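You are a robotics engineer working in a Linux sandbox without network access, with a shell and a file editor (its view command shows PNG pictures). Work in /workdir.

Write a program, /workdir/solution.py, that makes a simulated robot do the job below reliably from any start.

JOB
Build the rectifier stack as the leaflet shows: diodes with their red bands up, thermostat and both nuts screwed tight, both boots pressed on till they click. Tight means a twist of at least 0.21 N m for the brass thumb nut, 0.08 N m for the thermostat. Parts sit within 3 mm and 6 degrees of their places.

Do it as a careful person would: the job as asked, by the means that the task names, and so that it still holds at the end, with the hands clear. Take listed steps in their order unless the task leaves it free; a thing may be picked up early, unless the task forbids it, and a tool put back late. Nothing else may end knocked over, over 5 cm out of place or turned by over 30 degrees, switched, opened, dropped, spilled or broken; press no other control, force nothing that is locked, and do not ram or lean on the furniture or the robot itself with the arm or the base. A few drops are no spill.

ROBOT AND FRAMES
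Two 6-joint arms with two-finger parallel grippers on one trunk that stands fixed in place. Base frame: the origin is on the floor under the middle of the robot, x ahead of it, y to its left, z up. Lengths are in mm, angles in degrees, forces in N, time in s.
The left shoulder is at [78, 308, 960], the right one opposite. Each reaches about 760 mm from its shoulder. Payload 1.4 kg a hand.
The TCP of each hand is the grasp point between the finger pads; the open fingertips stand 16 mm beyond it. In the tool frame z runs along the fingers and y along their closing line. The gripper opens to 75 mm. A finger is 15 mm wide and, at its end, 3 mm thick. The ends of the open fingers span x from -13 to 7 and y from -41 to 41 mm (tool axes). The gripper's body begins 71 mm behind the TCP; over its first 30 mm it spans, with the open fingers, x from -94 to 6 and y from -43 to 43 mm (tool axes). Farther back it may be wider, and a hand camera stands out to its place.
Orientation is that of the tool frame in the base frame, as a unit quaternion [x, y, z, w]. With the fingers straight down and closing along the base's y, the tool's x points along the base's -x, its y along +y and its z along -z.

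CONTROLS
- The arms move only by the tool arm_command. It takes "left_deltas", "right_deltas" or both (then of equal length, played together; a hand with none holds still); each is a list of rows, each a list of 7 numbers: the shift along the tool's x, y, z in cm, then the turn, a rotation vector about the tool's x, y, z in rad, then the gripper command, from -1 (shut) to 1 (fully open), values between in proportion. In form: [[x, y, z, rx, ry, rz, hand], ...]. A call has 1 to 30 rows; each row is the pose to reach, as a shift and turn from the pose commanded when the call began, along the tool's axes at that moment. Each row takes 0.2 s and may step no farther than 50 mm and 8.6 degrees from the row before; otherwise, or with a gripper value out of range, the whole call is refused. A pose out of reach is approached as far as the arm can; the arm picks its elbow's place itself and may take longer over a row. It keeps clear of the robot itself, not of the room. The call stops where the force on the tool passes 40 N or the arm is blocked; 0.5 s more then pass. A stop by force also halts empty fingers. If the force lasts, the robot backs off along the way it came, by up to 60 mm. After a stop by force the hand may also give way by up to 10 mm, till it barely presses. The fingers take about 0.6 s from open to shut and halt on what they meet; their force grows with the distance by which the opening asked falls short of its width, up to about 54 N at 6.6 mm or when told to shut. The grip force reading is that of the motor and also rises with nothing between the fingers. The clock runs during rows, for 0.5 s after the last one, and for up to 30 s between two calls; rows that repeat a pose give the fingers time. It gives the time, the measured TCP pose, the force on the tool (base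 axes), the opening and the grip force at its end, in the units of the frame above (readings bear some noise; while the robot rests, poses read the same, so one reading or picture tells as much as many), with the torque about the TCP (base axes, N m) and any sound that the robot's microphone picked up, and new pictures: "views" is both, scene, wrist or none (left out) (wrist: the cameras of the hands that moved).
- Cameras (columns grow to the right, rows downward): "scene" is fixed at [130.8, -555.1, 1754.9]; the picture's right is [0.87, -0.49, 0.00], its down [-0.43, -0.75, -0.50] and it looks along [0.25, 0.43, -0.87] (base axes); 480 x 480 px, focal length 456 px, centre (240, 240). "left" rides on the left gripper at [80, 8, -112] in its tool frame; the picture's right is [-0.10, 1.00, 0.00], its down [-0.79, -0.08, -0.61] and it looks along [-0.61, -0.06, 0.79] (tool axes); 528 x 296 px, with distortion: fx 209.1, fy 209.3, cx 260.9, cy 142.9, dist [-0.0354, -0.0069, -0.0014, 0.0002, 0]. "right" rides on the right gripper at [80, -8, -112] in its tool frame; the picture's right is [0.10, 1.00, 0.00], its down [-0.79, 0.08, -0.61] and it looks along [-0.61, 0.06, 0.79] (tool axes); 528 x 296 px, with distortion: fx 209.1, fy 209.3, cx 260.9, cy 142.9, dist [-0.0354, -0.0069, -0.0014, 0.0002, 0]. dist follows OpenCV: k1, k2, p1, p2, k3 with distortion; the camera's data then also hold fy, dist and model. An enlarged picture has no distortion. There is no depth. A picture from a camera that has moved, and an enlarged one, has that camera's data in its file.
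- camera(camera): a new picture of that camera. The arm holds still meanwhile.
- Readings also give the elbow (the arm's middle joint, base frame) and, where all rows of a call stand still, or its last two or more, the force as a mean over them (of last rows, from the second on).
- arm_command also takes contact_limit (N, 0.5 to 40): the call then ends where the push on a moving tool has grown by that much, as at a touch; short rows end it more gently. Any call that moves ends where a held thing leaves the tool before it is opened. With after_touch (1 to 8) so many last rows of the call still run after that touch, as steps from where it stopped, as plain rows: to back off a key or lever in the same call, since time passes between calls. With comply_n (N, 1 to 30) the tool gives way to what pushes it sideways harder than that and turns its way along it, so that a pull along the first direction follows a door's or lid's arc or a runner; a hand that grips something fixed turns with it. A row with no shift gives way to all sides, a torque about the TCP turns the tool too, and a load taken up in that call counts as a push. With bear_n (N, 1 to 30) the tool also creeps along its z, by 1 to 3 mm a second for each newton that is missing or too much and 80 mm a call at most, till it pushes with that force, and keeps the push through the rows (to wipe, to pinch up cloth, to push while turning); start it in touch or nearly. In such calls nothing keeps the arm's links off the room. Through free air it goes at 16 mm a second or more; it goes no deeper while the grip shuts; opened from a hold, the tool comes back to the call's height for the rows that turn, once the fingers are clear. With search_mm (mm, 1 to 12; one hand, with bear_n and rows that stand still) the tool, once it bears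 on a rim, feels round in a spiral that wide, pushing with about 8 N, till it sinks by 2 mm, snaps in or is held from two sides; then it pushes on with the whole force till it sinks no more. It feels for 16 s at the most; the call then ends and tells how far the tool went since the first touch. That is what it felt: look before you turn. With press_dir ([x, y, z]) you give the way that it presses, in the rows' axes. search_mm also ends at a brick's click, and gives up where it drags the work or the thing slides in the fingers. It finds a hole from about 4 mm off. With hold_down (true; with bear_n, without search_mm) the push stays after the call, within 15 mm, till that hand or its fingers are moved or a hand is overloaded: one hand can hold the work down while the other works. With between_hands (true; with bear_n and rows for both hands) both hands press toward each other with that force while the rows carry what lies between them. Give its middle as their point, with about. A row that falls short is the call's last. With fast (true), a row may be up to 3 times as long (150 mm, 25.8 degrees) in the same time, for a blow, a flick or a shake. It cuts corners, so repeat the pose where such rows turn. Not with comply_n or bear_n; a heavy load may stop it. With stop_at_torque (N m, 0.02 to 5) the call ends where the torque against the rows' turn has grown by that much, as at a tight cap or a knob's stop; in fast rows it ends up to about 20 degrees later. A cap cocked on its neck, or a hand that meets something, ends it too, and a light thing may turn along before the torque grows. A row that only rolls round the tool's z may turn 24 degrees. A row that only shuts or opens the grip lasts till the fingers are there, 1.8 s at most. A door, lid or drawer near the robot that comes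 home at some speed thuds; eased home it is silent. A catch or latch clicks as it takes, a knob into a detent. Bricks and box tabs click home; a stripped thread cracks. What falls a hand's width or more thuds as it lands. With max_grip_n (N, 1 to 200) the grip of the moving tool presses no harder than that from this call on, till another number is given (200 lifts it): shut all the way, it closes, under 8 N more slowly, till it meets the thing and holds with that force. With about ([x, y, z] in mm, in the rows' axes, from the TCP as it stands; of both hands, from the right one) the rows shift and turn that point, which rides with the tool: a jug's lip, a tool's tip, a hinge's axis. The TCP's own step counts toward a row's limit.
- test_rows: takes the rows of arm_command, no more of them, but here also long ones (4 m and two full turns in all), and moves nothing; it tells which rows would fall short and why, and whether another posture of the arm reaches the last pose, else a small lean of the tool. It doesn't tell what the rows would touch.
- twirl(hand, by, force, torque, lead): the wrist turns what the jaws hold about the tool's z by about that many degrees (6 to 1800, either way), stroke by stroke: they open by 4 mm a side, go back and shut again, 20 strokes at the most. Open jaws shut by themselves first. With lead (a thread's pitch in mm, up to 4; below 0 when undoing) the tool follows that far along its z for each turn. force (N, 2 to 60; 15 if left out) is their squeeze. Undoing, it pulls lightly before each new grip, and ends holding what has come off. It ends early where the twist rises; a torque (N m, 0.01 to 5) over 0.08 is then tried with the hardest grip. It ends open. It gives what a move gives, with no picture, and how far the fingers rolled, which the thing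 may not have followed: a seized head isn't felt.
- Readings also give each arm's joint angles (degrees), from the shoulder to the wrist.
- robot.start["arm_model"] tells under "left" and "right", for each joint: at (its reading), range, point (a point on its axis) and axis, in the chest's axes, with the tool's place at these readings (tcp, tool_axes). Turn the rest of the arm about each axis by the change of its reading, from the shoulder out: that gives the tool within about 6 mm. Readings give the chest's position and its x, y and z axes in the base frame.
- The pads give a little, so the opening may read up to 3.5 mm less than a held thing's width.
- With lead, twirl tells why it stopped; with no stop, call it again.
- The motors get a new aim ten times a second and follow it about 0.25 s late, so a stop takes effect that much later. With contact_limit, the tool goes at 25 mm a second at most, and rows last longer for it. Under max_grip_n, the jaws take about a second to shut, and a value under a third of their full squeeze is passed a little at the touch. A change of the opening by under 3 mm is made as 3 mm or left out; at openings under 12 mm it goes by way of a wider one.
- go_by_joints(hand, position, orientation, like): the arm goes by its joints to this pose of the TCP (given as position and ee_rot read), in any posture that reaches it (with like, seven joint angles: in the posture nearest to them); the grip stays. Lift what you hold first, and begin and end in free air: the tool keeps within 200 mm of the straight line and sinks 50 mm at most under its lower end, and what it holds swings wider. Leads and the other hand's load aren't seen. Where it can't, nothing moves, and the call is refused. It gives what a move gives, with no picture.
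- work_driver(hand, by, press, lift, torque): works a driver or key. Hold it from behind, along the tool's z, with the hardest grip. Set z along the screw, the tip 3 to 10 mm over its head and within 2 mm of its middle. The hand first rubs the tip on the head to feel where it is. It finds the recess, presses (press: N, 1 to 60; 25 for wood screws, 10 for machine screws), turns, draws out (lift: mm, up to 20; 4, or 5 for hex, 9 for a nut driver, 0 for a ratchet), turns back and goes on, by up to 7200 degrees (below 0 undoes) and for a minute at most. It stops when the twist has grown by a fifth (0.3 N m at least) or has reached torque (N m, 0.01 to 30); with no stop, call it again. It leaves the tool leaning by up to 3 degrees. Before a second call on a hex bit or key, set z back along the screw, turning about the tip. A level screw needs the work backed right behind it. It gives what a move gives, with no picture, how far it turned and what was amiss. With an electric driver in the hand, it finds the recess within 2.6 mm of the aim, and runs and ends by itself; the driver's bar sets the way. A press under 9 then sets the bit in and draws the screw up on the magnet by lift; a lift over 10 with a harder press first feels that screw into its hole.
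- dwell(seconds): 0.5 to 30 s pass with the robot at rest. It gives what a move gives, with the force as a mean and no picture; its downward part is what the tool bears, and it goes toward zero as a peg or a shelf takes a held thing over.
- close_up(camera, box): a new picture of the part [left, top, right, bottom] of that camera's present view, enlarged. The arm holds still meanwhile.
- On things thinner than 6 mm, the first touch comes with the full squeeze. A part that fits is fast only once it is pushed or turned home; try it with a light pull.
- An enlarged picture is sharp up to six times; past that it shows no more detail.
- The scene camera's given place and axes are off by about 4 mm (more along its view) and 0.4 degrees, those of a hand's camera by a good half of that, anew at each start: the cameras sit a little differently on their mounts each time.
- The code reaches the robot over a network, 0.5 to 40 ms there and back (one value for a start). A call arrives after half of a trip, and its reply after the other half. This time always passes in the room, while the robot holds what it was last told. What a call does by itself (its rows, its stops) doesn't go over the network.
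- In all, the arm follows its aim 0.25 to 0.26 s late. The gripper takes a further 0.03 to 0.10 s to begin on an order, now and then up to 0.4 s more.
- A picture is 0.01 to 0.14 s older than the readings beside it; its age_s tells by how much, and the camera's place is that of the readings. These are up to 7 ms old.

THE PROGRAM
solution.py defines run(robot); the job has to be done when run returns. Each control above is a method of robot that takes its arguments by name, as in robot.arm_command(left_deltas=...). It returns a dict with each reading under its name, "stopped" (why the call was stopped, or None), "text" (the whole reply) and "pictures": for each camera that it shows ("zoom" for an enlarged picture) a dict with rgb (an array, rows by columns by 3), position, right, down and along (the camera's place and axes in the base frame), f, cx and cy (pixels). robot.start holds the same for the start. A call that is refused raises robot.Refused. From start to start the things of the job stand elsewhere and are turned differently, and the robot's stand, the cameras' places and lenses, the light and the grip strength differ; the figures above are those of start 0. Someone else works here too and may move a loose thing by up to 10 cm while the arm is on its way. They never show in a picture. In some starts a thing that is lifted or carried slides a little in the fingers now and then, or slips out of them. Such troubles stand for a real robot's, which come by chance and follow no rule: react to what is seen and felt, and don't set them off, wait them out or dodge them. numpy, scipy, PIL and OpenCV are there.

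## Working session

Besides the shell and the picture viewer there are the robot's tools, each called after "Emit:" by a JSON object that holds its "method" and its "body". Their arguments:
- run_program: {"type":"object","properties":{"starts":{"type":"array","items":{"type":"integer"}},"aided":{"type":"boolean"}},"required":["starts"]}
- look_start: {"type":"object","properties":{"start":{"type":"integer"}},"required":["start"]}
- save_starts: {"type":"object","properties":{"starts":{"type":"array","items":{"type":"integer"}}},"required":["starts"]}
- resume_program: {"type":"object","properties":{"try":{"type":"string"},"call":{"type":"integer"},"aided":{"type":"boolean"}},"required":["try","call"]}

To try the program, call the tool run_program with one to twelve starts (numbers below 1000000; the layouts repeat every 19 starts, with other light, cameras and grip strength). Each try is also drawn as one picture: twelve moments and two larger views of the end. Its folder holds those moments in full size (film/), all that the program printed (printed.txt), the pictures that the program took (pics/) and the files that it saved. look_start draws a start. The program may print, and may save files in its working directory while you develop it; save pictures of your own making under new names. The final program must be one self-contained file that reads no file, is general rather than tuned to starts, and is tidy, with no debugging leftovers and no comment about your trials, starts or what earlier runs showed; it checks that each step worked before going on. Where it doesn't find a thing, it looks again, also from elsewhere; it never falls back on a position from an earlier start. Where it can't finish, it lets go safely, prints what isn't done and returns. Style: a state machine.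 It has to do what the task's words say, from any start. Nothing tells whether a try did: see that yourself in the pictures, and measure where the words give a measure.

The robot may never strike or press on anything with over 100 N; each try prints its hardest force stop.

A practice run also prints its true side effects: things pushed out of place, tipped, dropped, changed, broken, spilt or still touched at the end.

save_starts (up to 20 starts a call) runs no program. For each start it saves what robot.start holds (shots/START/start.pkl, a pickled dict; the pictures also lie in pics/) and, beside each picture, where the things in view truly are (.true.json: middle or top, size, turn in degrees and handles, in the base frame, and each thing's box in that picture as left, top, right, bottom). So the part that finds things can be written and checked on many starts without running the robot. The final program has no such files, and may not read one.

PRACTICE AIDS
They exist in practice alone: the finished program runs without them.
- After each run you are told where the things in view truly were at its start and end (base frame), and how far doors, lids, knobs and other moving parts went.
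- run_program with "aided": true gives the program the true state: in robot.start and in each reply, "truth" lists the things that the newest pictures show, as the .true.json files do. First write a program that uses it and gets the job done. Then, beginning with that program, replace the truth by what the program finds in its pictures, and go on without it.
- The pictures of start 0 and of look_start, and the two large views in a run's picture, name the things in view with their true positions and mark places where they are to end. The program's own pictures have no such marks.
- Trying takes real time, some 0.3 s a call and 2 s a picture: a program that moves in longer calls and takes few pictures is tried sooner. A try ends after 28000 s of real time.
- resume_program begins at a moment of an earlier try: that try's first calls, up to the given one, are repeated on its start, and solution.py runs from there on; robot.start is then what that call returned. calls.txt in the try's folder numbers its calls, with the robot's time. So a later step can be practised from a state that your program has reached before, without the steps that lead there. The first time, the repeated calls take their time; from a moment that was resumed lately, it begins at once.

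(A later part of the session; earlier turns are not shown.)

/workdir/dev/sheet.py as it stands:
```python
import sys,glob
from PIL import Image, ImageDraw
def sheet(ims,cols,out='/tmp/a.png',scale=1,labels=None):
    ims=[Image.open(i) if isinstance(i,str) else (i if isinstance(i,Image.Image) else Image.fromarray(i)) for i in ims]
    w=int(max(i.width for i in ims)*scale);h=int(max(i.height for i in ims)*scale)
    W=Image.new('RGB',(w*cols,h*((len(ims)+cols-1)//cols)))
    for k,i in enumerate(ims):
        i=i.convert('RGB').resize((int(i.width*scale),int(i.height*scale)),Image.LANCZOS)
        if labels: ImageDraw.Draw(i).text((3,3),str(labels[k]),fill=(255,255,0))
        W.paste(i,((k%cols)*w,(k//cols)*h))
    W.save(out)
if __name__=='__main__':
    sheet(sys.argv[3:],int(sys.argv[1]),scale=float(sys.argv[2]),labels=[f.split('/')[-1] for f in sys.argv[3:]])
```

```bash
cd /workdir/dev; cat plan.py
```

```text
# ------------------------------------------------------------------ grasps

HOVER = 38.0
STIFF = unit([-44, 0, -250])
SIGHT = unit([-80, 0, 128])
FINE_FITS = (THERMOSTAT, SLEEVE, COLLAR, WASHER, NUT)
PAD_END = np.array([[6.5, 0, 16], [-5.5, 0, 16]])


class Grip:
    """A family of grasps of one width: tool poses in the part's frame, and their costs."""

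    def __init__(self, width, room, poses, costs=0.0, carries=True, sink=0.0, builds=True, play=0.0):
        self.width, self.opening, self.carries = width, min(width + play + 2 * room, FULL_GAP), carries
        self.poses = np.array(poses)
        self.costs = np.broadcast_to(costs, len(self.poses))
        self.sink, self.builds, self.play = sink, builds and carries, play


def round_grip(radius, *holds):
    """Across a round part, from all round in a plane through its axis.

    Each hold is a height on the axis and how far the fingertips reach past it; the first is the best.
    """
    turns = [tool_rot(0, a) for a in np.radians(np.arange(-180, 180, 5))]
    poses = [pose(R, (0, 0, z) - R @ (0.5, 0, 16 - past)) for z, past in holds for R in turns]
    return Grip(2 * radius, 7, poses, np.repeat(1.5 * np.arange(len(holds)), len(turns)))


def pinch(x, y, floor, heading, lean):
    """The pose with the lowest corner of the fingertips over a point and at the height `floor`."""
    R = tool_rot(np.radians(heading), np.radians(lean))
    contact = R @ (0.5 + 4.5 * np.clip(lean / 25, -1, 1), 0, 16)
    return pose(R, (x - contact[0], y - contact[1], floor - (PAD_END @ R.T)[:, 2].min()))


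def flat_grip(radius, floor):
    return spread_grip(2 * radius, 6, [(0, 0, 0, 0)], floor, range(-20, 60, 5), 0)


def spread_grip(width, room, places, floor, leans, cost, carries=True):
    """Pinches at (x, y, heading, cost) with each of the leans."""
    poses = [pinch(x, y, floor, heading, lean) for x, y, heading, _ in places for lean in leans]
    return Grip(width, room, poses, np.repeat([cost + place[3] for place in places], len(leans)), carries, max(-floor, 0))


def strip_grips(width, middle, free, headings, floors):
    """Across a long part: near its middle to carry it, farther out only to drag it."""
    near = [(middle + dx, 0, h, (1.5 * dx / free) ** 2) for dx in np.linspace(-1.5, 1.5, 7) * free for h in headings]
    far = [(x, 0, h, 0) for x in (-104, -85, -55, -30, 30, 55, 85, 104) for h in headings]
    return [spread_grip(width, 7, near, floor, range(-20, 55, 5), cost) for floor, cost in floors] + [
        spread_grip(width, 7, far, floors[0][0], range(0, 55, 5), 1, False)]


def tilted_grip(width, top):
    """Across a tall block with one finger low on its side and the other just below its top edge."""
    poses, costs = [], []
    for roll in np.radians((-22, -17, -11, 11, 17, 22)):
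        for lean in np.radians(range(0, 50, 5)):
            R = rot_x(roll) @ tool_rot(0, lean)
            low = PAD_END[(PAD_END @ R.T)[:, 2].argmin()]
            for x in (-12, 0, 12):
                poses.append(pose(R, np.array([x, 0, top / 2]) - R @ low))
                costs.append(1 + (roll / 0.25) ** 2 + (x / 14) ** 2)
    return Grip(width + 3, 7, poses, costs, builds=False)


def endwise_grip(length, radius):
    """From end to end of a round part that lies on its side."""
    turns = [rot_x(np.pi / 2) @ rot_x(roll) @ rot_z(yaw) @ tool_rot(0, np.radians(1))
             for roll in np.radians((-15, 0, 15)) for yaw in (0, np.pi)]
    return Grip(length, 9, [pose(R, (0, 0, length / 2) - R @ (0.5, 0, 19 - 0.75 * radius)) for R in turns], 3, builds=False)


def bar_grips(x):
    tab = [(x, y, h, -y / 20) for y in (-38, -55) for h in (90, -90)]
    return strip_grips(50, 0.15 * x, 14, (0, 180), ((0.2, 3), (-3, 1), (-6, 0))) + [
        spread_grip(30, 6, tab, floor, range(0, 55, 5), cost, False) for floor, cost in ((0.2, 3), (-4, 2))]


FINGERTIP = Grip(0, 0, [], carries=False)
GRIPS = {
    LOWER_BAR: bar_grips(-TAB_X),
    UPPER_BAR: bar_grips(TAB_X),
    LOCATOR: strip_grips(54, 0, 40, (0,), ((0.6, 1), (-4, 0))) + [
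        spread_grip(11, 9, [(s * DIODE_PITCH / 2, 0, 90, 0) for s in (-1, 1)], floor, range(20, 65, 5), cost)
        for floor, cost in ((0.6, 5), (-4, 4))],
    COOLER: strip_grips(54, 0, 16, (0,), ((2, 0),)) + [
        tilted_grip(54, 34),
        spread_grip(8.2, 5, [(s * 108.3, 0, 90, 0) for s in (-1, 1)], 4.8, range(10, 56, 3), 1, False)],
    DIODE: [round_grip(21, (14, 7), (15, 4))],
    SLEEVE: [round_grip(7, (26, 7), (29, 4))],
    COLLAR: [flat_grip(14, 0.8)],
    WASHER: [flat_grip(12, 0.2)],
    NUT: [round_grip(14.4, (9, 6), (9.5, 4))],
    THERMOSTAT: [round_grip(11, (14.6, 8), (14.6, 5)), endwise_grip(27, 11)],
    BLUE_BOOT: [round_grip(9.5, (13, 7.5), (13, 5)), endwise_grip(23, 9.5)],
    RED_BOOT: [round_grip(9.5, (13, 7.5), (13, 5)), endwise_grip(23, 9.5)],
}


def spins(kind):
    """The turns about a part's own axis that leave it the same."""
    count = 24 if kind.radius else 2 if kind in (LOCATOR, COOLER) else 1
    return np.array([pose(rot_z(2 * np.pi * k / count)) for k in range(count)])


# ---------------------------------------------------------------- the table

ON_RESTS = (LOWER_BAR, UPPER_BAR, LOCATOR, WASHER)


class Scene:
    """The known parts, and a map of how far each place is from anything else on the mat."""

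    def __init__(self):
        self.things, self.open_mat = [], None

    def of(self, kind):
        return [thing for thing in self.things if thing.kind is kind]

    @property
    def base(self):
        return self.of(BASE)[0]

    @property
    def loose(self):
        return [thing for thing in self.things if thing.kind in LOOSE_KINDS and not thing.built]

    def floors(self):
        """The heights on the stack at which a fallen part can come to lie."""
        built = sorted((thing for thing in self.things if thing.built and thing.kind.radius is None), key=lambda thing: thing.T[2, 3])
        return [TABLE_Z + PLATE_Z] + [top.T[2, 3] + box[5] for top in built[-1:] for box in top.kind.shape.boxes[:1 + (top.kind is COOLER)]]

    def add_washer_rest(self):
        """The washers lie side by side on the two ribs of a rest, which the fingers have to keep off."""
        washers = [thing.T[:3, 3] for thing in self.of(WASHER) if TABLE_Z + 7 < thing.T[2, 3] < TABLE_Z + 17]
        if len(washers) == 2 and abs(np.linalg.norm(washers[1] - washers[0]) - 51) < 6 and not self.of(WASHER_REST):
            x, y, _ = washers[1] - washers[0]
            self.things.append(Thing(WASHER_REST, pose(rot_z(np.arctan2(y, x)), np.r_[np.mean(washers, 0)[:2], TABLE_Z])))

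    def others(self, *skip):
        """What can hide a part from a camera, as (shape, pose)."""
        return [(thing.kind.shape, thing.T) for thing in self.things if thing not in skip] + [(DECK, np.eye(4))]

    def move_base(self, T):
        for thing in self.things:
            if thing.built:
                thing.T = T @ thing.place
        self.base.T = T

    def map_mat(self, views):
        masks = [view.blocked for view in views]
        for view in views:
            cover = view.blocked.astype(np.uint8)
            for thing in self.things:
                for hull in thing.kind.shape.hulls():
                    px, depth = view.project(apply(thing.T, hull))
                    if depth.min() > 30:
                        outline = cv2.convexHull(np.clip(px, -4000, 4000).round().astype(np.int32))
                        cv2.fillConvexPoly(cover, outline, 1)
                        cv2.polylines(cover, [outline], True, 1, int(10 * view.f / depth.mean()) + 1)
            view.blocked = cover > 0
        chart = Chart(views, MAP_LOW, MAP_HIGH, MAP_CELL)
        seen = chart.layer(None, 8) > 0.004
        taken = seen & (chart.layer('mat', 8) < 0.3)
        for view, mask in zip(views, masks):
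            view.blocked = mask
        cells = np.stack(np.meshgrid(*(MAP_LOW[k] + MAP_CELL * np.arange(chart.size[k]) for k in (0, 1)), 0), -1)[:, :, 0]
        for thing in self.things:
            if thing.kind in ON_RESTS and not thing.built:
                taken |= ~seen & (thing.beside(cells) < 8)
        taken[[0, -1]], taken[:, [0, -1]] = True, True
        self.open_mat = MAP_CELL * cv2.distanceTransform((~taken).astype(np.uint8), cv2.DIST_L2, 5)

    def mat_room(self, pts):
        j, i = np.moveaxis(np.round((pts[..., :2] - MAP_LOW) / MAP_CELL).astype(int), -1, 0)
        return self.open_mat[np.clip(i, 0, len(self.open_mat) - 1), np.clip(j, 0, self.open_mat.shape[1] - 1)]

    def clearance(self, pts, radii, skip, far=12.0):
        """How far balls are from the table and the parts, up to `far`."""
        radii = np.broadcast_to(radii, pts.shape[:-1])
        room = np.minimum(pts[..., 2] - radii - TABLE_Z, far)
        for things, top in (([self.base], STUD_TOP), ([t for t in self.things if t.kind is not BASE], None)):
            things = [thing for thing in things if thing not in skip]
            top = TABLE_Z + top if top else max([thing.corners[:, 2].max() for thing in things], default=0)
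            low = pts[..., 2] - radii < top + far
            p, r, least = pts[low], radii[low], room[low]
            for thing in things:
                corners = thing.corners
                a, b = corners.min(0) - far, corners.max(0) + far
                near = np.flatnonzero((p[:, 0] + r > a[0]) & (p[:, 0] - r < b[0]) & (p[:, 1] + r > a[1]) & (p[:, 1] - r < b[1]))
                least[near] = np.minimum(least[near], thing.clearance(p[near]) - r[near])
            room[low] = least
        return room

    def floor_room(self, pts, skip):
        """How far places on the table are from the parts and, unless they are as high as the rests, from anything else."""
        room = np.where(pts[..., 2] > TABLE_Z + REST_Z - 4, 99, self.mat_room(pts))
        for thing in self.things:
            if thing not in skip and not thing.built:
                room = np.minimum(room, thing.beside(pts))
        return room

    def hand_cost(self, arm, tools, opening, skip, lift=HOVER, easy_lean=28):
        """What speaks against the hand being at each of the tool poses; infinite where it can't be."""
        cost = np.full(tools.shape[:-2], np.inf)
        askew = np.abs(tools[..., 2, 1]) * (opening > 0)
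        ok = (tools[..., 2, 2] < -0.25) & (askew < 0.4)
        above = shifted(tools[ok], lift * UP + 10 * AHEAD * (tools[ok][:, :1, 3] < 230))
        spare = np.minimum(arm.model.slack(tools[ok], opening), arm.model.slack(above, opening))
        ok[ok] = spare > 1
        T, spare = tools[ok], spare[spare > 1]
        balls = hand_balls(arm.hand, opening)
        tips = balls[:, 2] > 0
        rooms = np.zeros((len(T), 4))
        for k in range(0, len(T), 3000):
            pts = apply_all(T[k:k + 3000], balls[:, :3])
            room = self.clearance(pts, balls[:, 3], skip)
            low = np.where(pts[:, tips, 2] < TABLE_Z + 14, self.mat_room(pts[:, tips]), 12)
            low = np.minimum(low + 2, self.clearance(pts[:, tips] + 5 * UP, balls[tips, 3], skip))
            camera = np.where(pts[:, -1, 2] < TABLE_Z + 30, self.mat_room(pts[:, -1]), 20)
            rooms[k:k + 3000] = np.c_[room[:, tips].min(1), room[:, ~tips].min(1), low.min(1), camera]
        lean = np.degrees(np.arccos(np.clip(T[:, 2, :3] @ STIFF, -1, 1)))
        cost[ok] = np.where((rooms[:, 0] > -0.6) & (rooms[:, 1] > 2.5), 0, np.inf) + (lean / easy_lean) ** 2 + 10 * askew[ok] ** 2 \
            + 3 * ramp(spare, 16, 0) ** 2 + 0.3 * ramp(spare, 50, 0) + 3 * ramp(rooms[:, 1], 10, 2) ** 2 + 4 * ramp(rooms[:, 2], 5, 0) \
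            + 8 * ramp(rooms[:, 3], 18, 8)
        return cost

    def route(self, arm, tool, load=None):
        """Commands that go up, across and down to a pose, clear of everything."""
        opening = max(arm.gap, arm.opening)
        balls = hand_balls(arm.hand, opening)
        if load:
            outline = np.r_[footprint(load.kind), np.vstack(load.kind.shape.hulls())]
            balls = np.r_[balls, np.c_[apply(arm.hold, outline), np.zeros(len(outline))]]
        way = arm.arc(tool, int(np.clip(max(np.divide(apart(arm.aim, tool), (15, 6))), 4, 40)))
        rises = np.arange(0, 200, 10.0)
        pts = apply_all(way, balls[:, :3])[:, None] + rises[:, None, None] * UP
        room = self.clearance(pts, balls[:, 3], [load], 20.0).min(2)
        if room[:, 0].min() > min(room[0, 0], room[-1, 0], 18) - 1 > 5 and apart(way[0], tool)[0] < 120 \
                and arm.model.slack(way, opening).min() > 0:
            return arm.rows(way, 20)
        blocked = (room < 18) | ((pts[..., 2] - balls[:, 3]).min(2) < TABLE_Z + 45)
        rise = np.where(blocked, rises + 10, 0).max(1)
        rise = np.max([rise[np.clip(np.arange(len(way)) + k, 0, len(way) - 1)] - 4 * abs(k) for k in range(-8, 9)], 0)

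        def lifted(T, height):
            T = shifted(T, height * UP)
            inward = unit((arm_base(arm.hand) - T[:3, 3]) * (1, 1, 0))
            options = np.array([shifted(T, d * toward) for d in range(0, 150, 5) for toward in (inward, AHEAD)])
            fine = arm.model.slack(options, opening) > 0.5
            if load:
                fine &= PLATFORM.distance(apply_all(options, balls[:, :3])).min(1) > 12
            return options[np.argmax(fine)]

        up, down = ([lifted(way[k], h) for h in np.linspace(0, rise[k], 6)] for k in (0, -1))
        across = [lifted(T, h) for T, h in zip(way, rise)]
        return arm.rows(up, 18) + arm.rows(across, 25 if load else 38) + arm.rows([across[-1]] + down[:0:-1] + [tool], 16)


# -------------------------------------------------------------- planning


class Move:
    """One grasp and carry: with which arm and grip, from which tool pose, and where the part goes."""

    def __init__(self, arm, grip, tool, target, purpose, cost):
        self.arm, self.grip, self.tool, self.target, self.purpose, self.cost = arm, grip, tool, target, purpose, cost


def footprint(kind):
    """Points that cover a part as seen from above."""
    if kind.radius:
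        return np.vstack(kind.shape.hulls())
    return np.vstack([grid(np.arange(b[0], b[3] + 1, (b[3] - b[0]) / np.ceil((b[3] - b[0]) / 12)),
                           np.linspace(b[1], b[4], int((b[4] - b[1]) / 12) + 2), 0) for b in kind.shape.boxes])


def postures(kind):
    """The ways in which a part is put down on the table, about the origin."""
    if kind.radius is None:
        return [pose(rot_z(a)) for a in np.arange(24 // len(spins(kind))) * np.pi / 12]
    lying = [look.rest for look in kind.looks if look.rest[2, 2] < 0.5]
    return [np.eye(4)] + [pose(rot_z(a)) @ rest for rest in lying for a in np.arange(8) * np.pi / 4]


def relay_poses(scene, thing, keep_clear=()):
    """Free places, well spread, where the part can be put down for a new grasp, and their costs."""
    kind = thing.kind
    step = 20 if kind.radius else 25
    spots = grid(np.arange(230, 640, step), np.arange(-560, 561, step), TABLE_Z)
    room = scene.floor_room(spots, [thing])
    for other in keep_clear:
< truncated lines 296-339 >
... 3]).min(1) > 1.5


def unlike(tools, other):
    """How much grasps differ from another in where the fingertips come down; 1 is a clear difference."""
    shift = (tools - other)[..., :3, 3] + 16 * (tools - other)[..., :3, 2]
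    turn = np.linalg.norm(np.cross(tools[..., :3, 1], other[:3, 1]), axis=-1)
    lean = np.linalg.norm((tools - other)[..., :3, 2], axis=-1)
    return np.sqrt((shift ** 2).sum(-1) / 100 + (turn / 0.4) ** 2 + (lean / 0.9) ** 2)


def plan_move(scene, arms, thing, goal, lift=HOVER, keep_clear=(), banned=(), stir=0):
    """The first move of the cheapest way to bring a part to the goal pose, or with no goal out of the way.

    Grasps like the banned ones cost more; `stir` adds that much chance to the costs of the places to put it down.
    """
    kind = thing.kind
    options = [(arm, grip) for arm in arms for grip in GRIPS[kind]]
    owner = [(arm, grip, G) for arm, grip in options for G in grip.poses]
    extra = np.concatenate([np.where(fits_part(arm, kind, grip), grip.costs, np.inf) for arm, grip in options])
    aslant = np.array([not grip.builds or kind.radius is None and grip.width < 50 for _, grip, _ in owner])
    carries = np.array([grip.carries for _, grip, _ in owner])

    def costs(poses, rise=HOVER, putting=True, easy_lean=28):
        """Cost by pose, grasp and spin. Fingers that stand beyond the part's underside let go that much higher."""
        frames = (np.array(poses)[:, None] @ spins(kind))[:, None]
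        return np.concatenate([scene.hand_cost(arm, shifted(frames @ grip.poses[:, None], putting * grip.sink * UP),
                                               grip.opening, [thing], rise, easy_lean) for arm, grip in options], 1)

    picks = costs([thing.T], putting=False)[0] + extra[:, None]
    ribs = [rest.T[:3, 1] for rest in scene.of(WASHER_REST) if kind is WASHER and rest.beside(thing.middle) < 0]
    tools = (thing.T @ spins(kind)) @ np.array([G for _, _, G in owner])[:, None]
    for rib in ribs:
        picks += 20 * (np.abs(np.abs(tools[..., :3, 1] @ rib) - 0.66) < 0.21)
    picks += 5 * sum(np.exp(-unlike(tools, T) ** 2) for T in banned) ** 1.5
    pick = picks.min(1)

    def move(g, target, purpose, cost):
        return Move(*owner[g][:2], tools[g, picks[g].argmin()], target, purpose, cost)

    best = None
    if not np.isfinite(pick).any():
        return best
    if goal is not None:
        level = ramp(np.array([G[2, :3] @ SIGHT for _, _, G in owner]), -0.55, -0.25) * (14 if kind in FINE_FITS else 7 if kind is COOLER else 2)
        finish = np.where(carries, costs([goal], lift, True, 20)[0].min(1) + np.where(aslant, 20, 0) + level, np.inf)
        g = (pick + finish).argmin()
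        if np.isfinite(pick[g] + finish[g]):
            best = move(g, goal, 'build', pick[g] + finish[g])
            if best.cost < 8:
                return best
    poses, prices = relay_poses(scene, thing, keep_clear)
    relays = len(poses)
    if kind.radius is None:
        poses += drag_poses(scene, thing)
    if not poses:
        return best
    table = costs(poses).min(2)
    regrasp = np.where([grip.sink > 0 for _, grip, _ in owner], np.inf, extra)
    prices = np.r_[prices, np.ones(len(poses) - relays)] + 4 + stir * np.random.default_rng(stir).random(len(poses))
    onward = np.zeros(len(poses))
    if goal is not None:
        rest = finish
        for _ in range(3):
            onward = (table + regrasp + rest).min(1)
            rest = np.minimum(finish, np.where(carries, (table + (prices + onward)[:, None])[:relays].min(0, initial=np.inf), np.inf))
    onward[relays:] = np.minimum(onward, np.min(reaches(np.array(poses)[:, :3, 3]), 0) / 5)[relays:]
    total = pick + table + (prices + onward)[:, None]
    total[:relays, ~carries] = np.inf
    p, g = np.unravel_index(total.argmin(), total.shape)
    if np.isfinite(total[p, g]) and (best is None or total[p, g] < best.cost):
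        best = move(g, poses[p], 'relay' if p < relays else 'drag', total[p, g])
    return best


def plan_draw(scene, arm, thing, grip, tools, costs, purpose):
    """The moves that draw a part toward an arm from the best of some tool poses."""
    costs = costs + scene.hand_cost(arm, tools, grip.opening, [thing], 25)
    tool, moves = tools[costs.argmin()], []
    for target in drag_poses(scene, thing) if np.isfinite(costs.min()) else ():
        shift = target[:3, 3] - thing.T[:3, 3]
        gain = reach(arm.hand, thing.middle) - reach(arm.hand, thing.middle + shift)
        if gain > 0.7 * np.linalg.norm(shift) and np.linalg.norm(shift) < 110:
            way = scene.hand_cost(arm, shifted(tool, np.outer((0.33, 0.67, 1), shift)), grip.opening, [thing], 25)
            moves.append(Move(arm, grip, tool, target, purpose, costs.min() - gain / 10 + way.max() / 2))
    return moves


def cheapest(moves):
    return min((move for move in moves if np.isfinite(move.cost)), key=lambda move: move.cost, default=None)


def plan_pinch(scene, arms, thing):
    """How to draw a round part nearer, pinched in whichever way it lies; None if there is no way."""
    kind, moves = thing.kind, []
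    if kind.radius is None:
        return None
    size = np.hypot(kind.radius, kind.height / 2 + 2) if thing.lying else kind.radius
    grip = Grip(2 * kind.radius, 6, [], carries=False, play=2 * (size - kind.radius))
    low, top = thing.corners[:, 2].min(), thing.corners[:, 2].max()
    options = np.array([(short, floor, turn, lean) for short in (-3, 0, 3) for floor in np.linspace(low + 0.8, max(top - 10, low + 1), 6)
                        for turn in range(-24, 25, 8) for lean in range(30, 68)])
    for arm in arms:
        out = unit((thing.middle - arm_base(arm.hand)) * (1, 1, 0))
        heading = np.degrees(np.arctan2(out[1], out[0]))
        tools = np.array([pinch(*(thing.middle - short * out)[:2], floor, heading + turn, lean) for short, floor, turn, lean in options])
        costs = options[:, 0] + 4 * (options[:, 1] - low) / (top - low) + 3 * thing.lying * np.abs(tools[:, :3, 1] @ thing.T[:3, 2])
        moves += plan_draw(scene, arm, thing, grip, tools, costs, 'drag')
    return cheapest(moves)


def plan_rake(scene, arms, thing):
    """How to draw a part nearer with a fingertip on its top, or in a hole of it; None if there is no way."""
    if thing.kind.radius:
        spots = [np.r_[thing.middle[:2], thing.corners[:, 2].max() - 0.5]]
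    else:
        spots = apply(thing.T, grid((-STUD_X, STUD_X), (0,), thing.kind.shape.boxes[0][5] - 1.5))
    moves = []
    for arm, spot in product(arms, spots):
        balls, out = hand_balls(arm.hand, 0), unit((spot - arm_base(arm.hand)) * (1, 1, 0))
        tools = pose(np.array([tool_rot(np.arctan2(out[1], out[0]) + turn, lean) @ rot_z(roll) for turn in (-0.25, 0, 0.25)
                               for lean in np.radians(range(20, 76, 3)) for roll in np.radians(range(-100, 101, 10))]))
        low = apply_all(tools, balls[:, :3])[..., 2] - balls[:, 3]
        tools[:, :3, 3] = spot + 3 * out - 16 * tools[:, :3, 2] * (1, 1, 0) - low[:, balls[:, 2] > 12].min(1)[:, None] * UP
        clear = (thing.clearance(apply_all(tools, balls[:, :3])) - balls[:, 3])[:, balls[:, 2] < 0].min(1) > 0
        costs = np.where(clear, 20 * thing.lying * np.abs(tools[:, 2, 0]), np.inf)
        moves += plan_draw(scene, arm, thing, FINGERTIP, tools, costs, 'rake')
    return cheapest(moves)


def plan_strokes(scene, arms, thing, seated, opening):
    """An arm, a grasp of a screw at its seat, and how many degrees the hand can turn either way from there."""
    grip, best = GRIPS[thing.kind][0], (np.inf, None, None, 0)
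    angles = np.arange(0, 360, 5)
    for arm in arms:
        for lean in (10, 0, 20):
            G = min(grip.poses, key=lambda G: apart(G, pose(tool_rot(0, np.radians(lean))))[1])
            tools = np.array([seated @ pose(rot_z(a)) @ G for a in np.radians(angles)])
            costs = np.where(arm.model.slack(tools) > 8, scene.hand_cost(arm, tools, opening, [thing]), np.inf)
            for half in range(4, 16):
                means = np.mean([np.roll(costs, k) for k in range(-half, half + 1)], 0) + 40 / half + abs(lean - 10) / 10
                if means.min() < best[0]:
                    best = (means.min(), arm, tools[means.argmin()], 5 * half)
    return best[1:]


def plan_look(scene, arm, thing):
    """A tool pose over a part from which the camera sees much of it."""
    (x, y, _), height = thing.middle, thing.corners[:, 2].max() + (25 if thing.kind.radius else 70)
    tools = np.array([pinch(max(x, 200), y, height, heading, lean) for heading in range(0, 360, 15) for lean in (-35, -20, -5, 10)])
    costs = scene.hand_cost(arm, tools, FULL_GAP, [thing], 20)
    for k in np.flatnonzero(np.isfinite(costs)):
        view = View(arm.lens, tools[k] @ arm.model.mount)
        costs[k] += 15 * (hidden(view.eye, thing.corners, scene.others(thing)) | ~view.shows(thing.corners)).mean()
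    return tools[costs.argmin()] if np.isfinite(costs).any() else arm.aim


def plan_press(scene, arms, thing):
    """An arm and the pose in which its shut fingertips touch the top of a part."""
    tools = np.array([thing.T @ pinch(0, 0, thing.kind.height, heading, lean) for heading in range(0, 360, 15) for lean in (0, 10, 20)])
    costs = np.array([scene.hand_cost(arm, shifted(tools, -8 * UP), 0, [thing], HOVER + 8, 8) for arm in arms])
    k, g = np.unravel_index(costs.argmin(), costs.shape)
    return (arms[k], tools[g]) if np.isfinite(costs[k, g]) else (None, None)


# ------------------------------------------------------------------ the job


def seat(x=0.0, y=0.0, z=0.0):
    return pose(None, (x, y, PLATE_Z + z))


def on_studs(kind, z):
    return [(kind, seat(side * STUD_X, 0, z)) for side in (-1, 1)]


NUTS = on_studs(NUT, 49)
STEPS = ([(THERMOSTAT, seat(0, PIN_Y))] + on_studs(SLEEVE, 0) + [(LOWER_BAR, seat()), (LOCATOR, seat(z=4))]
         + [(DIODE, seat(k * DIODE_PITCH, 0, 4)) for k in (0, -1, 1)] + [(UPPER_BAR, seat(z=24)), (COOLER, seat(z=28))]
         + on_studs(COLLAR, 38) + on_studs(WASHER, 46) + NUTS + NUTS[:1]
         + [(BLUE_BOOT, seat(-TAB_X, POST_Y, 4)), (RED_BOOT, seat(TAB_X, POST_Y, 28))])


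def entry_rise(kind, place):
    """How far above its place a part first meets what it goes over or into."""
    if kind is THERMOSTAT:
        return 8.0
    if kind is DIODE:
        return 6.0
    if kind in (BLUE_BOOT, RED_BOOT):
        return POST_TOP - 4
    return STUD_TOP - place[2, 3]


# ---------------------------------------------------------- towing the base

TRAIL = 260.0
BASE_RIM = np.r_[grid(np.linspace(-120, 120, 17), (-70, 70), 0), grid((-120, 120), np.linspace(-55, 55, 8), 0)]


def towed(T, side, shift):
    """The poses of the base while one stud is pulled along a line and the rest trails after it."""
    stud, tail = apply(T, [(side * STUD_X, 0, 0), (side * (STUD_X - TRAIL), 0, 0)])
    count = int(np.linalg.norm(shift) / 15) + 1
    poses = []
    for _ in range(count):
        stud = stud + shift / count
        along = unit(stud - tail)
        tail = stud - TRAIL * along
        poses.append(pose(rot_z(np.arctan2(side * along[1], side * along[0])), stud - STUD_X * along))
    return poses


def far_approaches(scene, arms):
    """For each part that only a leaning hand gets at: the low balls of the hand in some grasps, and their costs."""
    found = []
    for thing in scene.loose:
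        if min(reaches(thing.middle)) < 480 and thing.middle[0] > 230:
            continue
        balls, costs = [], []
        for arm in arms:
            for grip in GRIPS[thing.kind]:
                tools = (thing.T @ spins(thing.kind))[:, None] @ grip.poses[fits_part(arm, thing.kind, grip)]
                tools = tools.reshape(-1, 4, 4)
                cost = scene.hand_cost(arm, tools, grip.opening, scene.things) + (0 if grip.carries else 6)
                hand = hand_balls(arm.hand, grip.opening)
                hand = hand[(hand[:, 2] < -30) | (hand[:, 2] > 14)]
                for k in np.flatnonzero(cost < min(cost.min(initial=np.inf) + 5, 20))[::2]:
                    balls.append(np.c_[apply(tools[k], hand[:, :3]), hand[:, 3]])
                    costs.append(cost[k])
        if costs:
            keep = np.linspace(0, len(costs) - 1, min(len(costs), 40)).astype(int)
            found.append((np.array(balls)[keep], np.array(costs)[keep] - min(costs)))
    return found


def reaches(point):
    return [reach(hand, point) for hand in SIDE]


def site_cost(T, approaches):
    """What speaks against building with the base at pose T."""
    cost = 0.0
    for x, y, weight in ((-STUD_X, 0, 1), (STUD_X, 0, 1), (0, PIN_Y, 0.5), (-TAB_X, POST_Y, 0.3), (TAB_X, POST_Y, 0.3)):
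        point = apply(T, [x, y, 0])
        near, far = sorted(reaches(point))
        cost += weight * ((max(near - 455, 0) / 20) ** 2 + (max(far - 500, 0) / 60) ** 2 + (max(250 - point[0], 0) / 15) ** 2)
    for balls, costs in approaches:
        room = (BASE.shape.distance(apply(inv(T), balls[..., :3])) - balls[..., 3]).min(1)
        cost += min((costs + 3 * ramp(room, 25, 10) + 30 * ramp(room, 10, -5)).min(), 30)
    return cost


def plan_tow(scene, arms):
    """The first pull (stud, shift) toward a better site, the poses on the whole way there, and the parts in that way."""
    base = scene.base
    approaches = far_approaches(scene, arms)
    small = [thing for thing in scene.loose if thing.kind.radius and thing.kind not in ON_RESTS]
    middles = np.array([thing.middle * (1, 1, 0) + (TABLE_Z + 20) * UP for thing in small]).reshape(-1, 3)
    sizes = np.array([np.hypot(thing.kind.radius, thing.lying * thing.kind.height / 2) for thing in small])
    gaps = BASE.shape.distance(apply(inv(base.T), middles)) - sizes
    best = (site_cost(base.T, approaches), None, [], [])
    for shift in grid(np.arange(-200, 1, 20), np.arange(-125, 126, 25), 0):
        for sides in ((1,), (-1,), (1, -1), (-1, 1)):
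            if np.linalg.norm(shift) < 30:
                continue
            way = [base.T]
            for side in sides:
                way += towed(way[-1], side, shift + apply(base.T, [side * STUD_X, 0, 0]) - apply(way[-1], [side * STUD_X, 0, 0]))
            rim = apply_all(np.array(way), BASE_RIM).reshape(-1, 3)
            moved = base.beside(rim)
            room = scene.floor_room(rim[moved > 6], small + [base])
            if (room < np.minimum(0.25 * moved[moved > 6], 14)).any():
                continue
            left = BASE.shape.distance(apply_all(np.array([inv(T) for T in way]), middles)) - sizes
            crowded = (left.min(0) < np.minimum(gaps - 4, 16)) | (left[-1] < np.minimum(gaps - 4, 28))
            cost = 1.5 * len(sides) + 2.0 * crowded.sum() + np.linalg.norm(shift) / 200
            if cost < best[0]:
                cost += site_cost(way[-1], approaches)
            if cost < best[0]:
                best = (cost, (sides[0], shift), way, [thing for thing, yes in zip(small, crowded) if yes])
    return best[1:]
```

```bash
cd /workdir/dev; cat flow.sh tr.sh; awk '$1=="97"{f=1} f' ../runs/042_start133/trace.txt | grep -v '^ [.~]' | awk '{print substr($0,1,200)}' | sed -n 1,150p; cat off.py
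```

```text
#!/bin/bash
# flow.sh RUNGLOB a b : states with their notes between two calls
awk -v a=$2 -v b=$3 '/^[0-9]/{on=($1>=a&&$1<=b)} on' /workdir/runs/$1/trace.txt | grep -v "^   \.\|^   ~\|^   cpu" | cut -c1-170 | awk '/^[0-9]/{printf "%s%s",(NR>1?" | ":""),$1" "$2; next}{printf " {%s}",$0}' | tr -s ' ' | sed 's/{ /{/g'; echo
#!/bin/bash
# tr.sh RUNGLOB a b : trace lines between calls
awk -v a=$2 -v b=$3 '{ if ($1 ~ /^[0-9]+$/) n=$1; else if (($1=="."||$1=="~") && $2 ~ /^[0-9]+$/) n=$2; if (n>=a && n<=b) print }' /workdir/runs/$1/trace.txt | tr -s ' ' | cut -c1-${4:-150}
97 SURVEY 
   found lowerh[506,60]0.00 locato[675,56]0.76 upperh[775,440]0.70 upperb[502,-244]0.68 lowerb[591,384]0.62 collar[354,17]0.86 nut[612,-474]0.83 diode[351,158]0.79 collar[458,-405]0.79 diode[353,433]0
   cpu 20.4
97 SITE_BASE 
   base [506 60 730] -100.1 [-1 [-200.0 -25.0 0.00]]
97 PLAN collar
   move relay left lean 9 w 28 cost 4.0 from [354 17 730] r 407  to [450 260 730]
97 INSPECT collar
   . anchor 98 was [0.44 0.12 -0.06] now [0.20 0.20 0.20] 
   ~ 100 look_at 0.68/0.69 n133 d [0.70 -1.0 -1.1] r [-0.44 0.07 0.20]
100 GRASP collar
   . 101 l grasp z 753.8 lag [0.20 0.39 1.1] [0.10 0.30 0.20] F [-1 1 2] tq 0.00 gap 40.2 
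   . 102 l grasp z 747.1 lag [-0.02 0.06 1.7] [0.20 -0.00 0.10] F [1 -1 0] tq -0.01 gap 40.2 
   . 103 l grasp z 746.4 lag [-0.11 0.17 3.5] [0.20 -0.00 0.10] F [-1 2 6] tq 0.02 gap 40.2 
   . 104 l grip z 746.5 lag [-0.21 -0.23 3.5] [-0.40 0.20 0.30] F [-1 1 6] tq 0.02 gap 26.6 
   . 105 l rise z 772.2 lag [-0.80 0.45 -0.68] [-0.20 0.30 0.20] F [1 0 -1] tq -0.01 gap 26.6 
105 CARRY collar
   ~ 106 look_in_hand 0.72/0.72 n95 d [-0.32 -0.22 0.79] r [-0.78 -0.42 0.11]
   ~ 106 look_in_hand 0.72/0.72 n95 d [-0.34 -0.22 0.82] r [-0.80 -0.44 0.05]
106 SET_DOWN collar
   ~ 108 look_in_hand 0.72/0.72 n95 d [-0.04 0.02 0.06] r [-0.03 -0.05 0.01]
   ~ 108 look_in_hand 0.72/0.72 n95 d [-0.04 0.02 0.06] r [-0.03 -0.05 0.00]
   . 109 l set_down z 753.1 lag [1.3 0.32 1.1] [0.00 -0.10 0.00] F [0 0 2] tq 0.03 gap 26.6 
   . 110 l set_down z 747.0 lag [0.13 0.57 0.96] [0.10 -0.10 -0.00] F [2 0 0] tq 0.01 gap 26.6 
   . 111 l grip z 746.8 lag [0.03 0.47 0.76] [0.10 0.00 0.10] F [0 0 0] tq -0.03 gap 39.5 
   . 112 l rise z 782.3 lag [0.90 0.30 -1.8] [0.10 0.10 0.10] F [0 0 -2] tq 0.00 gap 39.5 
   ~ 113 look_at 0.68/0.69 n130 d [-1.6 -0.17 -0.96] r [0.24 0.34 -0.02]
113 SITE_BASE 
   base [506 60 730] -100.1 [-1 [-200.0 -25.0 0.00]]
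113 PLAN diode
   move relay left lean 9 w 42 cost 4.0 from [351 158 729] r 323  to [250 520 730]
113 INSPECT diode
   ~ 115 look_at 0.57/0.59 n179 d [-0.17 -2.8 -2.0] r [-0.54 -0.38 -0.40]
   ~ 115 look_at 0.58/0.63 n179 d [-0.32 -2.1 -1.4] r [-2.7 0.04 0.82]
115 GRASP diode
   . 116 l grasp z 755.4 lag [0.64 0.18 0.61] [0.20 -0.10 -0.10] F [0 1 1] tq -0.04 gap 55.6 
   . 117 l grasp z 751.6 lag [0.97 0.44 1.3] [0.10 -0.00 -0.00] F [-3 1 2] tq 0.00 gap 55.6 
   . 118 l grip z 750.7 lag [0.57 0.04 0.41] [0.30 -0.00 -0.00] F [0 1 0] tq -0.04 gap 40.9 
   . 119 l rise z 779.0 lag [-0.47 1.1 -1.2] [0.30 0.10 -0.00] F [0 -1 -2] tq -0.01 gap 40.9 
119 CARRY diode
   ~ 120 look_in_hand 0.71/0.71 n131 d [-0.25 -0.04 -0.41] r [0.80 -1.9 -0.12]
   ~ 120 look_in_hand 0.72/0.72 n131 d [-0.26 -0.04 -0.41] r [0.83 -1.9 -0.05]
120 SET_DOWN diode
   ~ 123 look_in_hand 0.74/0.74 n130 d [0.35 -0.01 -0.49] r [-0.23 0.22 0.03]
   ~ 123 look_in_hand 0.74/0.75 n130 d [0.37 -0.01 -0.51] r [-0.25 0.24 0.01]
   . 124 l set_down z 757.1 lag [0.38 0.35 -0.32] [0.00 0.00 0.10] F [-1 -2 -1] tq 0.01 gap 40.9 
   . 125 l set_down z 751.7 lag [0.10 -0.24 -0.15] [0.10 0.00 0.00] F [-2 -2 1] tq -0.02 gap 40.9 
   . 126 l grip z 751.7 lag [0.00 -0.24 -0.15] [0.20 0.10 0.00] F [0 0 -1] tq 0.00 gap 56.0 
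   . 127 l rise z 789.5 lag [-0.24 0.01 -0.37] [0.10 0.10 0.00] F [1 0 -2] tq -0.03 gap 56.0 
   ~ 128 look_at 0.64/0.68 n179 d [-0.64 1.3 -3.3] r [-0.05 -0.28 0.00]
   ~ 128 look_at 0.65/0.68 n179 d [-0.64 1.3 -3.4] r [-0.05 -0.28 0.00]
128 SITE_BASE 
   base [506 60 730] -100.1 [-1 [-200.0 -25.0 0.00]]
128 TOW 
   ~ 130 look_at_base 0.78/0.78 n258 d [1.6 -0.05 -0.15] r [-0.09 -0.05 0.01]
   . 131 l tow z 810.6 lag [0.34 -0.09 0.77] [0.10 -0.00 0.10] F [0 0 2] tq 0.05 gap 22.0 
   . 132 l grip z 810.3 lag [0.34 -0.39 0.47] [-0.10 -0.10 0.10] F [0 0 2] tq 0.02 gap 7.7 
   . 133 l tow z 810.2 lag [14.2 -6.0 -0.05] [-1.6 -2.9 0.30] F [7 -1 -1] tq 0.01 gap 7.7 
   . 134 l tow z 810.0 lag [11.0 -5.6 -0.13] [-1.3 -2.4 0.40] F [-1 0 1] tq 0.06 gap 7.7 
   . 135 l grip z 809.8 lag [2.1 0.16 -0.03] [0.00 -0.30 0.30] F [0 0 0] tq 0.06 gap 21.7 
   . 136 l rise z 859.3 lag [0.48 0.93 -0.48] [0.30 0.10 0.00] F [1 0 -2] tq 0.02 gap 21.7 
   ~ 138 look_at_base 0.75/0.84 n137 d [2.6 -2.6 -0.33] r [0.02 -0.10 2.7]
138 SITE_BASE 
   base [390 41 730] -55.6 None
138 CHOOSE_PART 
138 PLAN thermostat
   move relay right lean 48 w 22 cost 18.4 from [711 -263 741] r 660 lying to [550 50 741]
   cpu 9.2
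138 INSPECT thermostat
   . anchor 140 was [1.3 0.17 -0.44] now [0.00 0.40 0.10] 
   ~ 142 look_at 0.54/0.62 n171 d [9.7 2.8 -2.3] r [1.2 -1.4 5.9]
   ~ 142 look_at 0.60/0.62 n171 d [9.8 2.9 -2.3] r [1.3 -1.4 5.9]
142 SEARCH thermostat
   at [716 -265 741] lying 0.47
147 PLAN thermostat
   move relay right lean 49 w 22 cost 22.1 from [716 -265 741] r 664 lying to [550 50 741]
   cpu 9.0
147 INSPECT thermostat
   . 148 r follow_route z 752.0 lag [-17.7 -0.93 -33.0] [1.4 5.2 0.30] F [1 -1 1] tq -0.04 gap 36.0 stopped in row 15 (right hand): the force on the tool passed its limit at 40 N (the readings are fro
   TROUBLE stopped in row 15 (right hand): the force on the tool passed its limit at 40 N (the readings are from after the stop); the commanded pose is now the measured one
148 RECOVER thermostat
   . 149 r grip z 753.7 lag [1.6 -0.30 1.8] [-0.20 -0.70 0.00] F [7 -2 0] tq -0.02 gap 36.0 
   . 150 r rise z 800.6 lag [1.6 -0.01 2.8] [-0.20 -0.70 0.00] F [-5 1 0] tq 0.02 gap 36.0 
   . anchor 151 was [1.6 -0.01 2.8] now [0.10 0.00 0.20] 
151 SEARCH thermostat
   at [716 -263 741] lying 0.46
156 PLAN thermostat
   move relay right lean 49 w 22 cost 23.0 from [716 -263 741] r 664 lying to [550 50 741]
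   cpu 8.5
156 INSPECT thermostat
   ~ 158 look_at 0.04/0.04 n169 d [1.1 0.74 -0.97] r [-1.0 1.2 1.2]
   ~ 158 look_at 0.06/0.07 n177 d [1.00 -3.5 -0.38] r [-3.4 1.2 -0.83]
   ~ 158 look_at 0.07/0.09 n171 d [12.8 -5.0 -0.35] r [1.8 -2.3 -3.9]
   ~ 158 look_at 0.09/0.14 n164 d [23.2 5.6 1.6] r [0.85 -0.23 5.0]
158 SEARCH thermostat
163 SURVEY 
   . anchor 164 was [1.1 -0.40 -1.0] now [0.00 -0.80 -0.20] 
   . anchor 167 was [0.74 -0.20 0.18] now [0.40 0.10 0.00] 
   . anchor 187 was [2.2 -0.73 -1.8] now [-0.40 0.30 0.00] 
   ~ 206 look_at_base 0.56/0.57 n362 d [-1.4 1.2 -0.11] r [-0.07 0.13 0.43]
   ~ 206 look_at_base 0.57/0.57 n362 d [-1.4 1.2 -0.11] r [-0.07 0.13 0.43]
   found lowerh[389,43]0.00 washer[551,-379]0.00 locato[679,56]0.76 upperh[780,440]0.70 upperb[502,-244]0.69 lowerb[593,383]0.60 diode[249,518]0.85 nut[612,-475]0.79 sleeve[391,-374]0.78 nut[696,-368]
   cpu 28.6
206 SITE_BASE 
   base [389 43 730] -55.2 None
206 CHOOSE_PART 
206 PLAN thermostat
   move drag right lean 47 w 22 cost -9.0 from [715 -262 740] r 663 lying to [615 -262 740]
206 INSPECT thermostat
   . anchor 207 was [1.9 -1.1 -0.84] now [0.00 0.30 -0.10] 
   ~ 209 look_at 0.53/0.57 n171 d [5.1 -0.70 -3.1] r [-0.63 0.69 -3.6]
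   ~ 209 look_at 0.54/0.57 n170 d [5.2 -0.65 -3.1] r [-0.62 0.68 -3.6]
209 SEARCH thermostat
   at [717 -263 740] lying 0.54
214 PLAN thermostat
   move relay right lean 52 w 22 cost 19.5 from [717 -263 740] r 666 lying to [530 90 741]
   cpu 9.1
214 INSPECT thermostat
   ~ 216 look_at 0.53/0.60 n166 d [6.7 5.1 -2.6] r [-1.4 1.5 1.9]
   ~ 216 look_at 0.57/0.60 n166 d [6.8 5.2 -2.7] r [-1.4 1.5 1.9]
216 SEARCH thermostat
   at [714 -261 740] lying 0.42
221 PLAN thermostat
   move drag right lean 47 w 22 cost -9.4 from [714 -261 740] r 664 lying to [618 -236 740]
221 INSPECT thermostat
   ~ 223 look_at 0.52/0.57 n171 d [4.3 0.69 -3.0] r [0.10 -0.17 14.5]
   ~ 223 look_at 0.53/0.57 n170 d [4.3 0.72 -3.1] r [0.10 -0.16 14.6]
223 SEARCH thermostat
   at [718 -264 740] lying 0.53
228 PLAN thermostat
   move drag right lean 47 w 22 cost -9.2 from [718 -264 740] r 666 lying to [618 -264 740]
228 INSPECT thermostat
   ~ 230 look_at 0.54/0.57 n172 d [3.5 2.5 -2.6] r [-0.85 0.91 1.4]
   ~ 230 look_at 0.56/0.57 n173 d [3.6 2.5 -2.6] r [-0.84 0.89 1.4]
230 SEARCH thermostat
   at [716 -264 740] lying 0.47
235 PLAN thermostat
   move rake right lean 32 w 0 cost -7.5 from [716 -264 740] r 665 lying to [616 -264 740]
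235 INSPECT thermostat
   ~ 237 look_at 0.49/0.52 n211 d [2.5 4.1 -2.7] r [-0.75 0.80 1.9]
   ~ 237 look_at 0.49/0.52 n211 d [2.5 4.1 -2.7] r [-0.77 0.82 2.0]
237 RAKE thermostat
   . 238 r rake z 765.3 lag [0.51 -0.33 0.66] [0.00 -0.30 -0.10] F [9 -1 -2] tq 0.03 gap 0.00 
   . 239 r rake z 758.3 lag [5.7 -1.2 6.9] [-0.20 -1.7 0.10] F [8 0 2] tq 0.00 gap 0.00 
   . 240 r rake z 751.4 lag [1.1 0.82 -0.34] [-0.00 -0.50 0.10] F [4 0 1] tq 0.03 gap 0.00 
   . 241 r rake z 764.4 lag [-1.0 -0.20 -0.28] [0.00 0.10 -0.00] F [4 1 -2] tq -0.01 gap 0.00 
   . 242 r grip z 763.7 lag [-1.3 -0.20 -1.1] [-0.10 0.20 0.00] F [2 0 -1] tq 0.00 gap 0.00 
   . 243 r rise z 801.4 lag [-0.45 -0.75 -1.3] [0.00 0.10 -0.00] F [0 0 -2] tq 0.04 gap 0.00 
243 SEARCH thermostat
   at [704 -266 730]  0.54
# offline helpers: job=get('026_start5',335,'INSPECT')
import sys; sys.path.insert(0,"/workdir/dev"); from dv import *
os.chdir('/tmp'); sys.path.insert(0,'/workdir/dev')
exec(compile(''.join(open('/workdir/dev/%s.py'%n).read() for n in 'kin fit parts hand arm calviews find plan job trace'.split()),'sol','exec'),globals())
ROBOT=None
def get(run,call,state): return unsnap(pickle.load(open('/workdir/runs/%s/snaps.pkl'%run,'rb')),(call,state))
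_C={}
def runinfo(run):
    if run not in _C:
        d='/workdir/runs/'+run; L=pickle.load(open(d+'/log.pkl','rb')); fs=sorted(glob.glob(d+'/pics/*_zoom.png'),key=lambda f:int(os.path.basename(f).split('_')[0]))
        cs=[(n,k['camera']) for n,name,k,r in L if name=='close_up']; fs=fs[-len(cs):]
        _C[run]=(dict((n,(f,h)) for (n,h),f in zip(cs,fs)),L,pickle.load(open(d+'/snaps.pkl','rb')))
    return _C[run]
def before(run,call):
    S=runinfo(run)[2]; ks=[k for k in S if k[0]!='mat' and k[0]<call]; return unsnap(S,ks[-1])
def pic(run,call,job=None,grow=1.5):
    P,L,S=runinfo(run); f,h=P[call]; job=job or before(run,call); arm=[a for a in job.arms if a.hand==h][0]
    shot=json.load(open(f[:-4]+'.json')); shot['rgb']=cv2.imread(f)[...,::-1]
    arm.reply=[r for n,name,k,r in L if n<call and name!='close_up' and h+'_finger_gap' in r][-1]
    u,_,vt=np.linalg.svd(np.c_[shot['right'],shot['down'],shot['along']]); read=pose(u@vt,shot['position'])@inv(arm.model.mount)
    v=View(shot,arm.model.camera(read)); v.read,v.arm=read,arm; v.blocked=hand_mask(v,v.T@arm.model.fingers,arm.gap,grow); return v
def show(items,cols=2,scale=.62):
    fs=[]
    for i,(v,shape,T,*o) in enumerate(items): overlay([v],shape,T,o[0] if o else (),'/tmp/s%d.jpg'%i); fs.append('/tmp/s%d.jpg'%i)
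    os.system('python3 /workdir/dev/sheet.py %d %f %s'%(cols,scale,' '.join(fs)))
```

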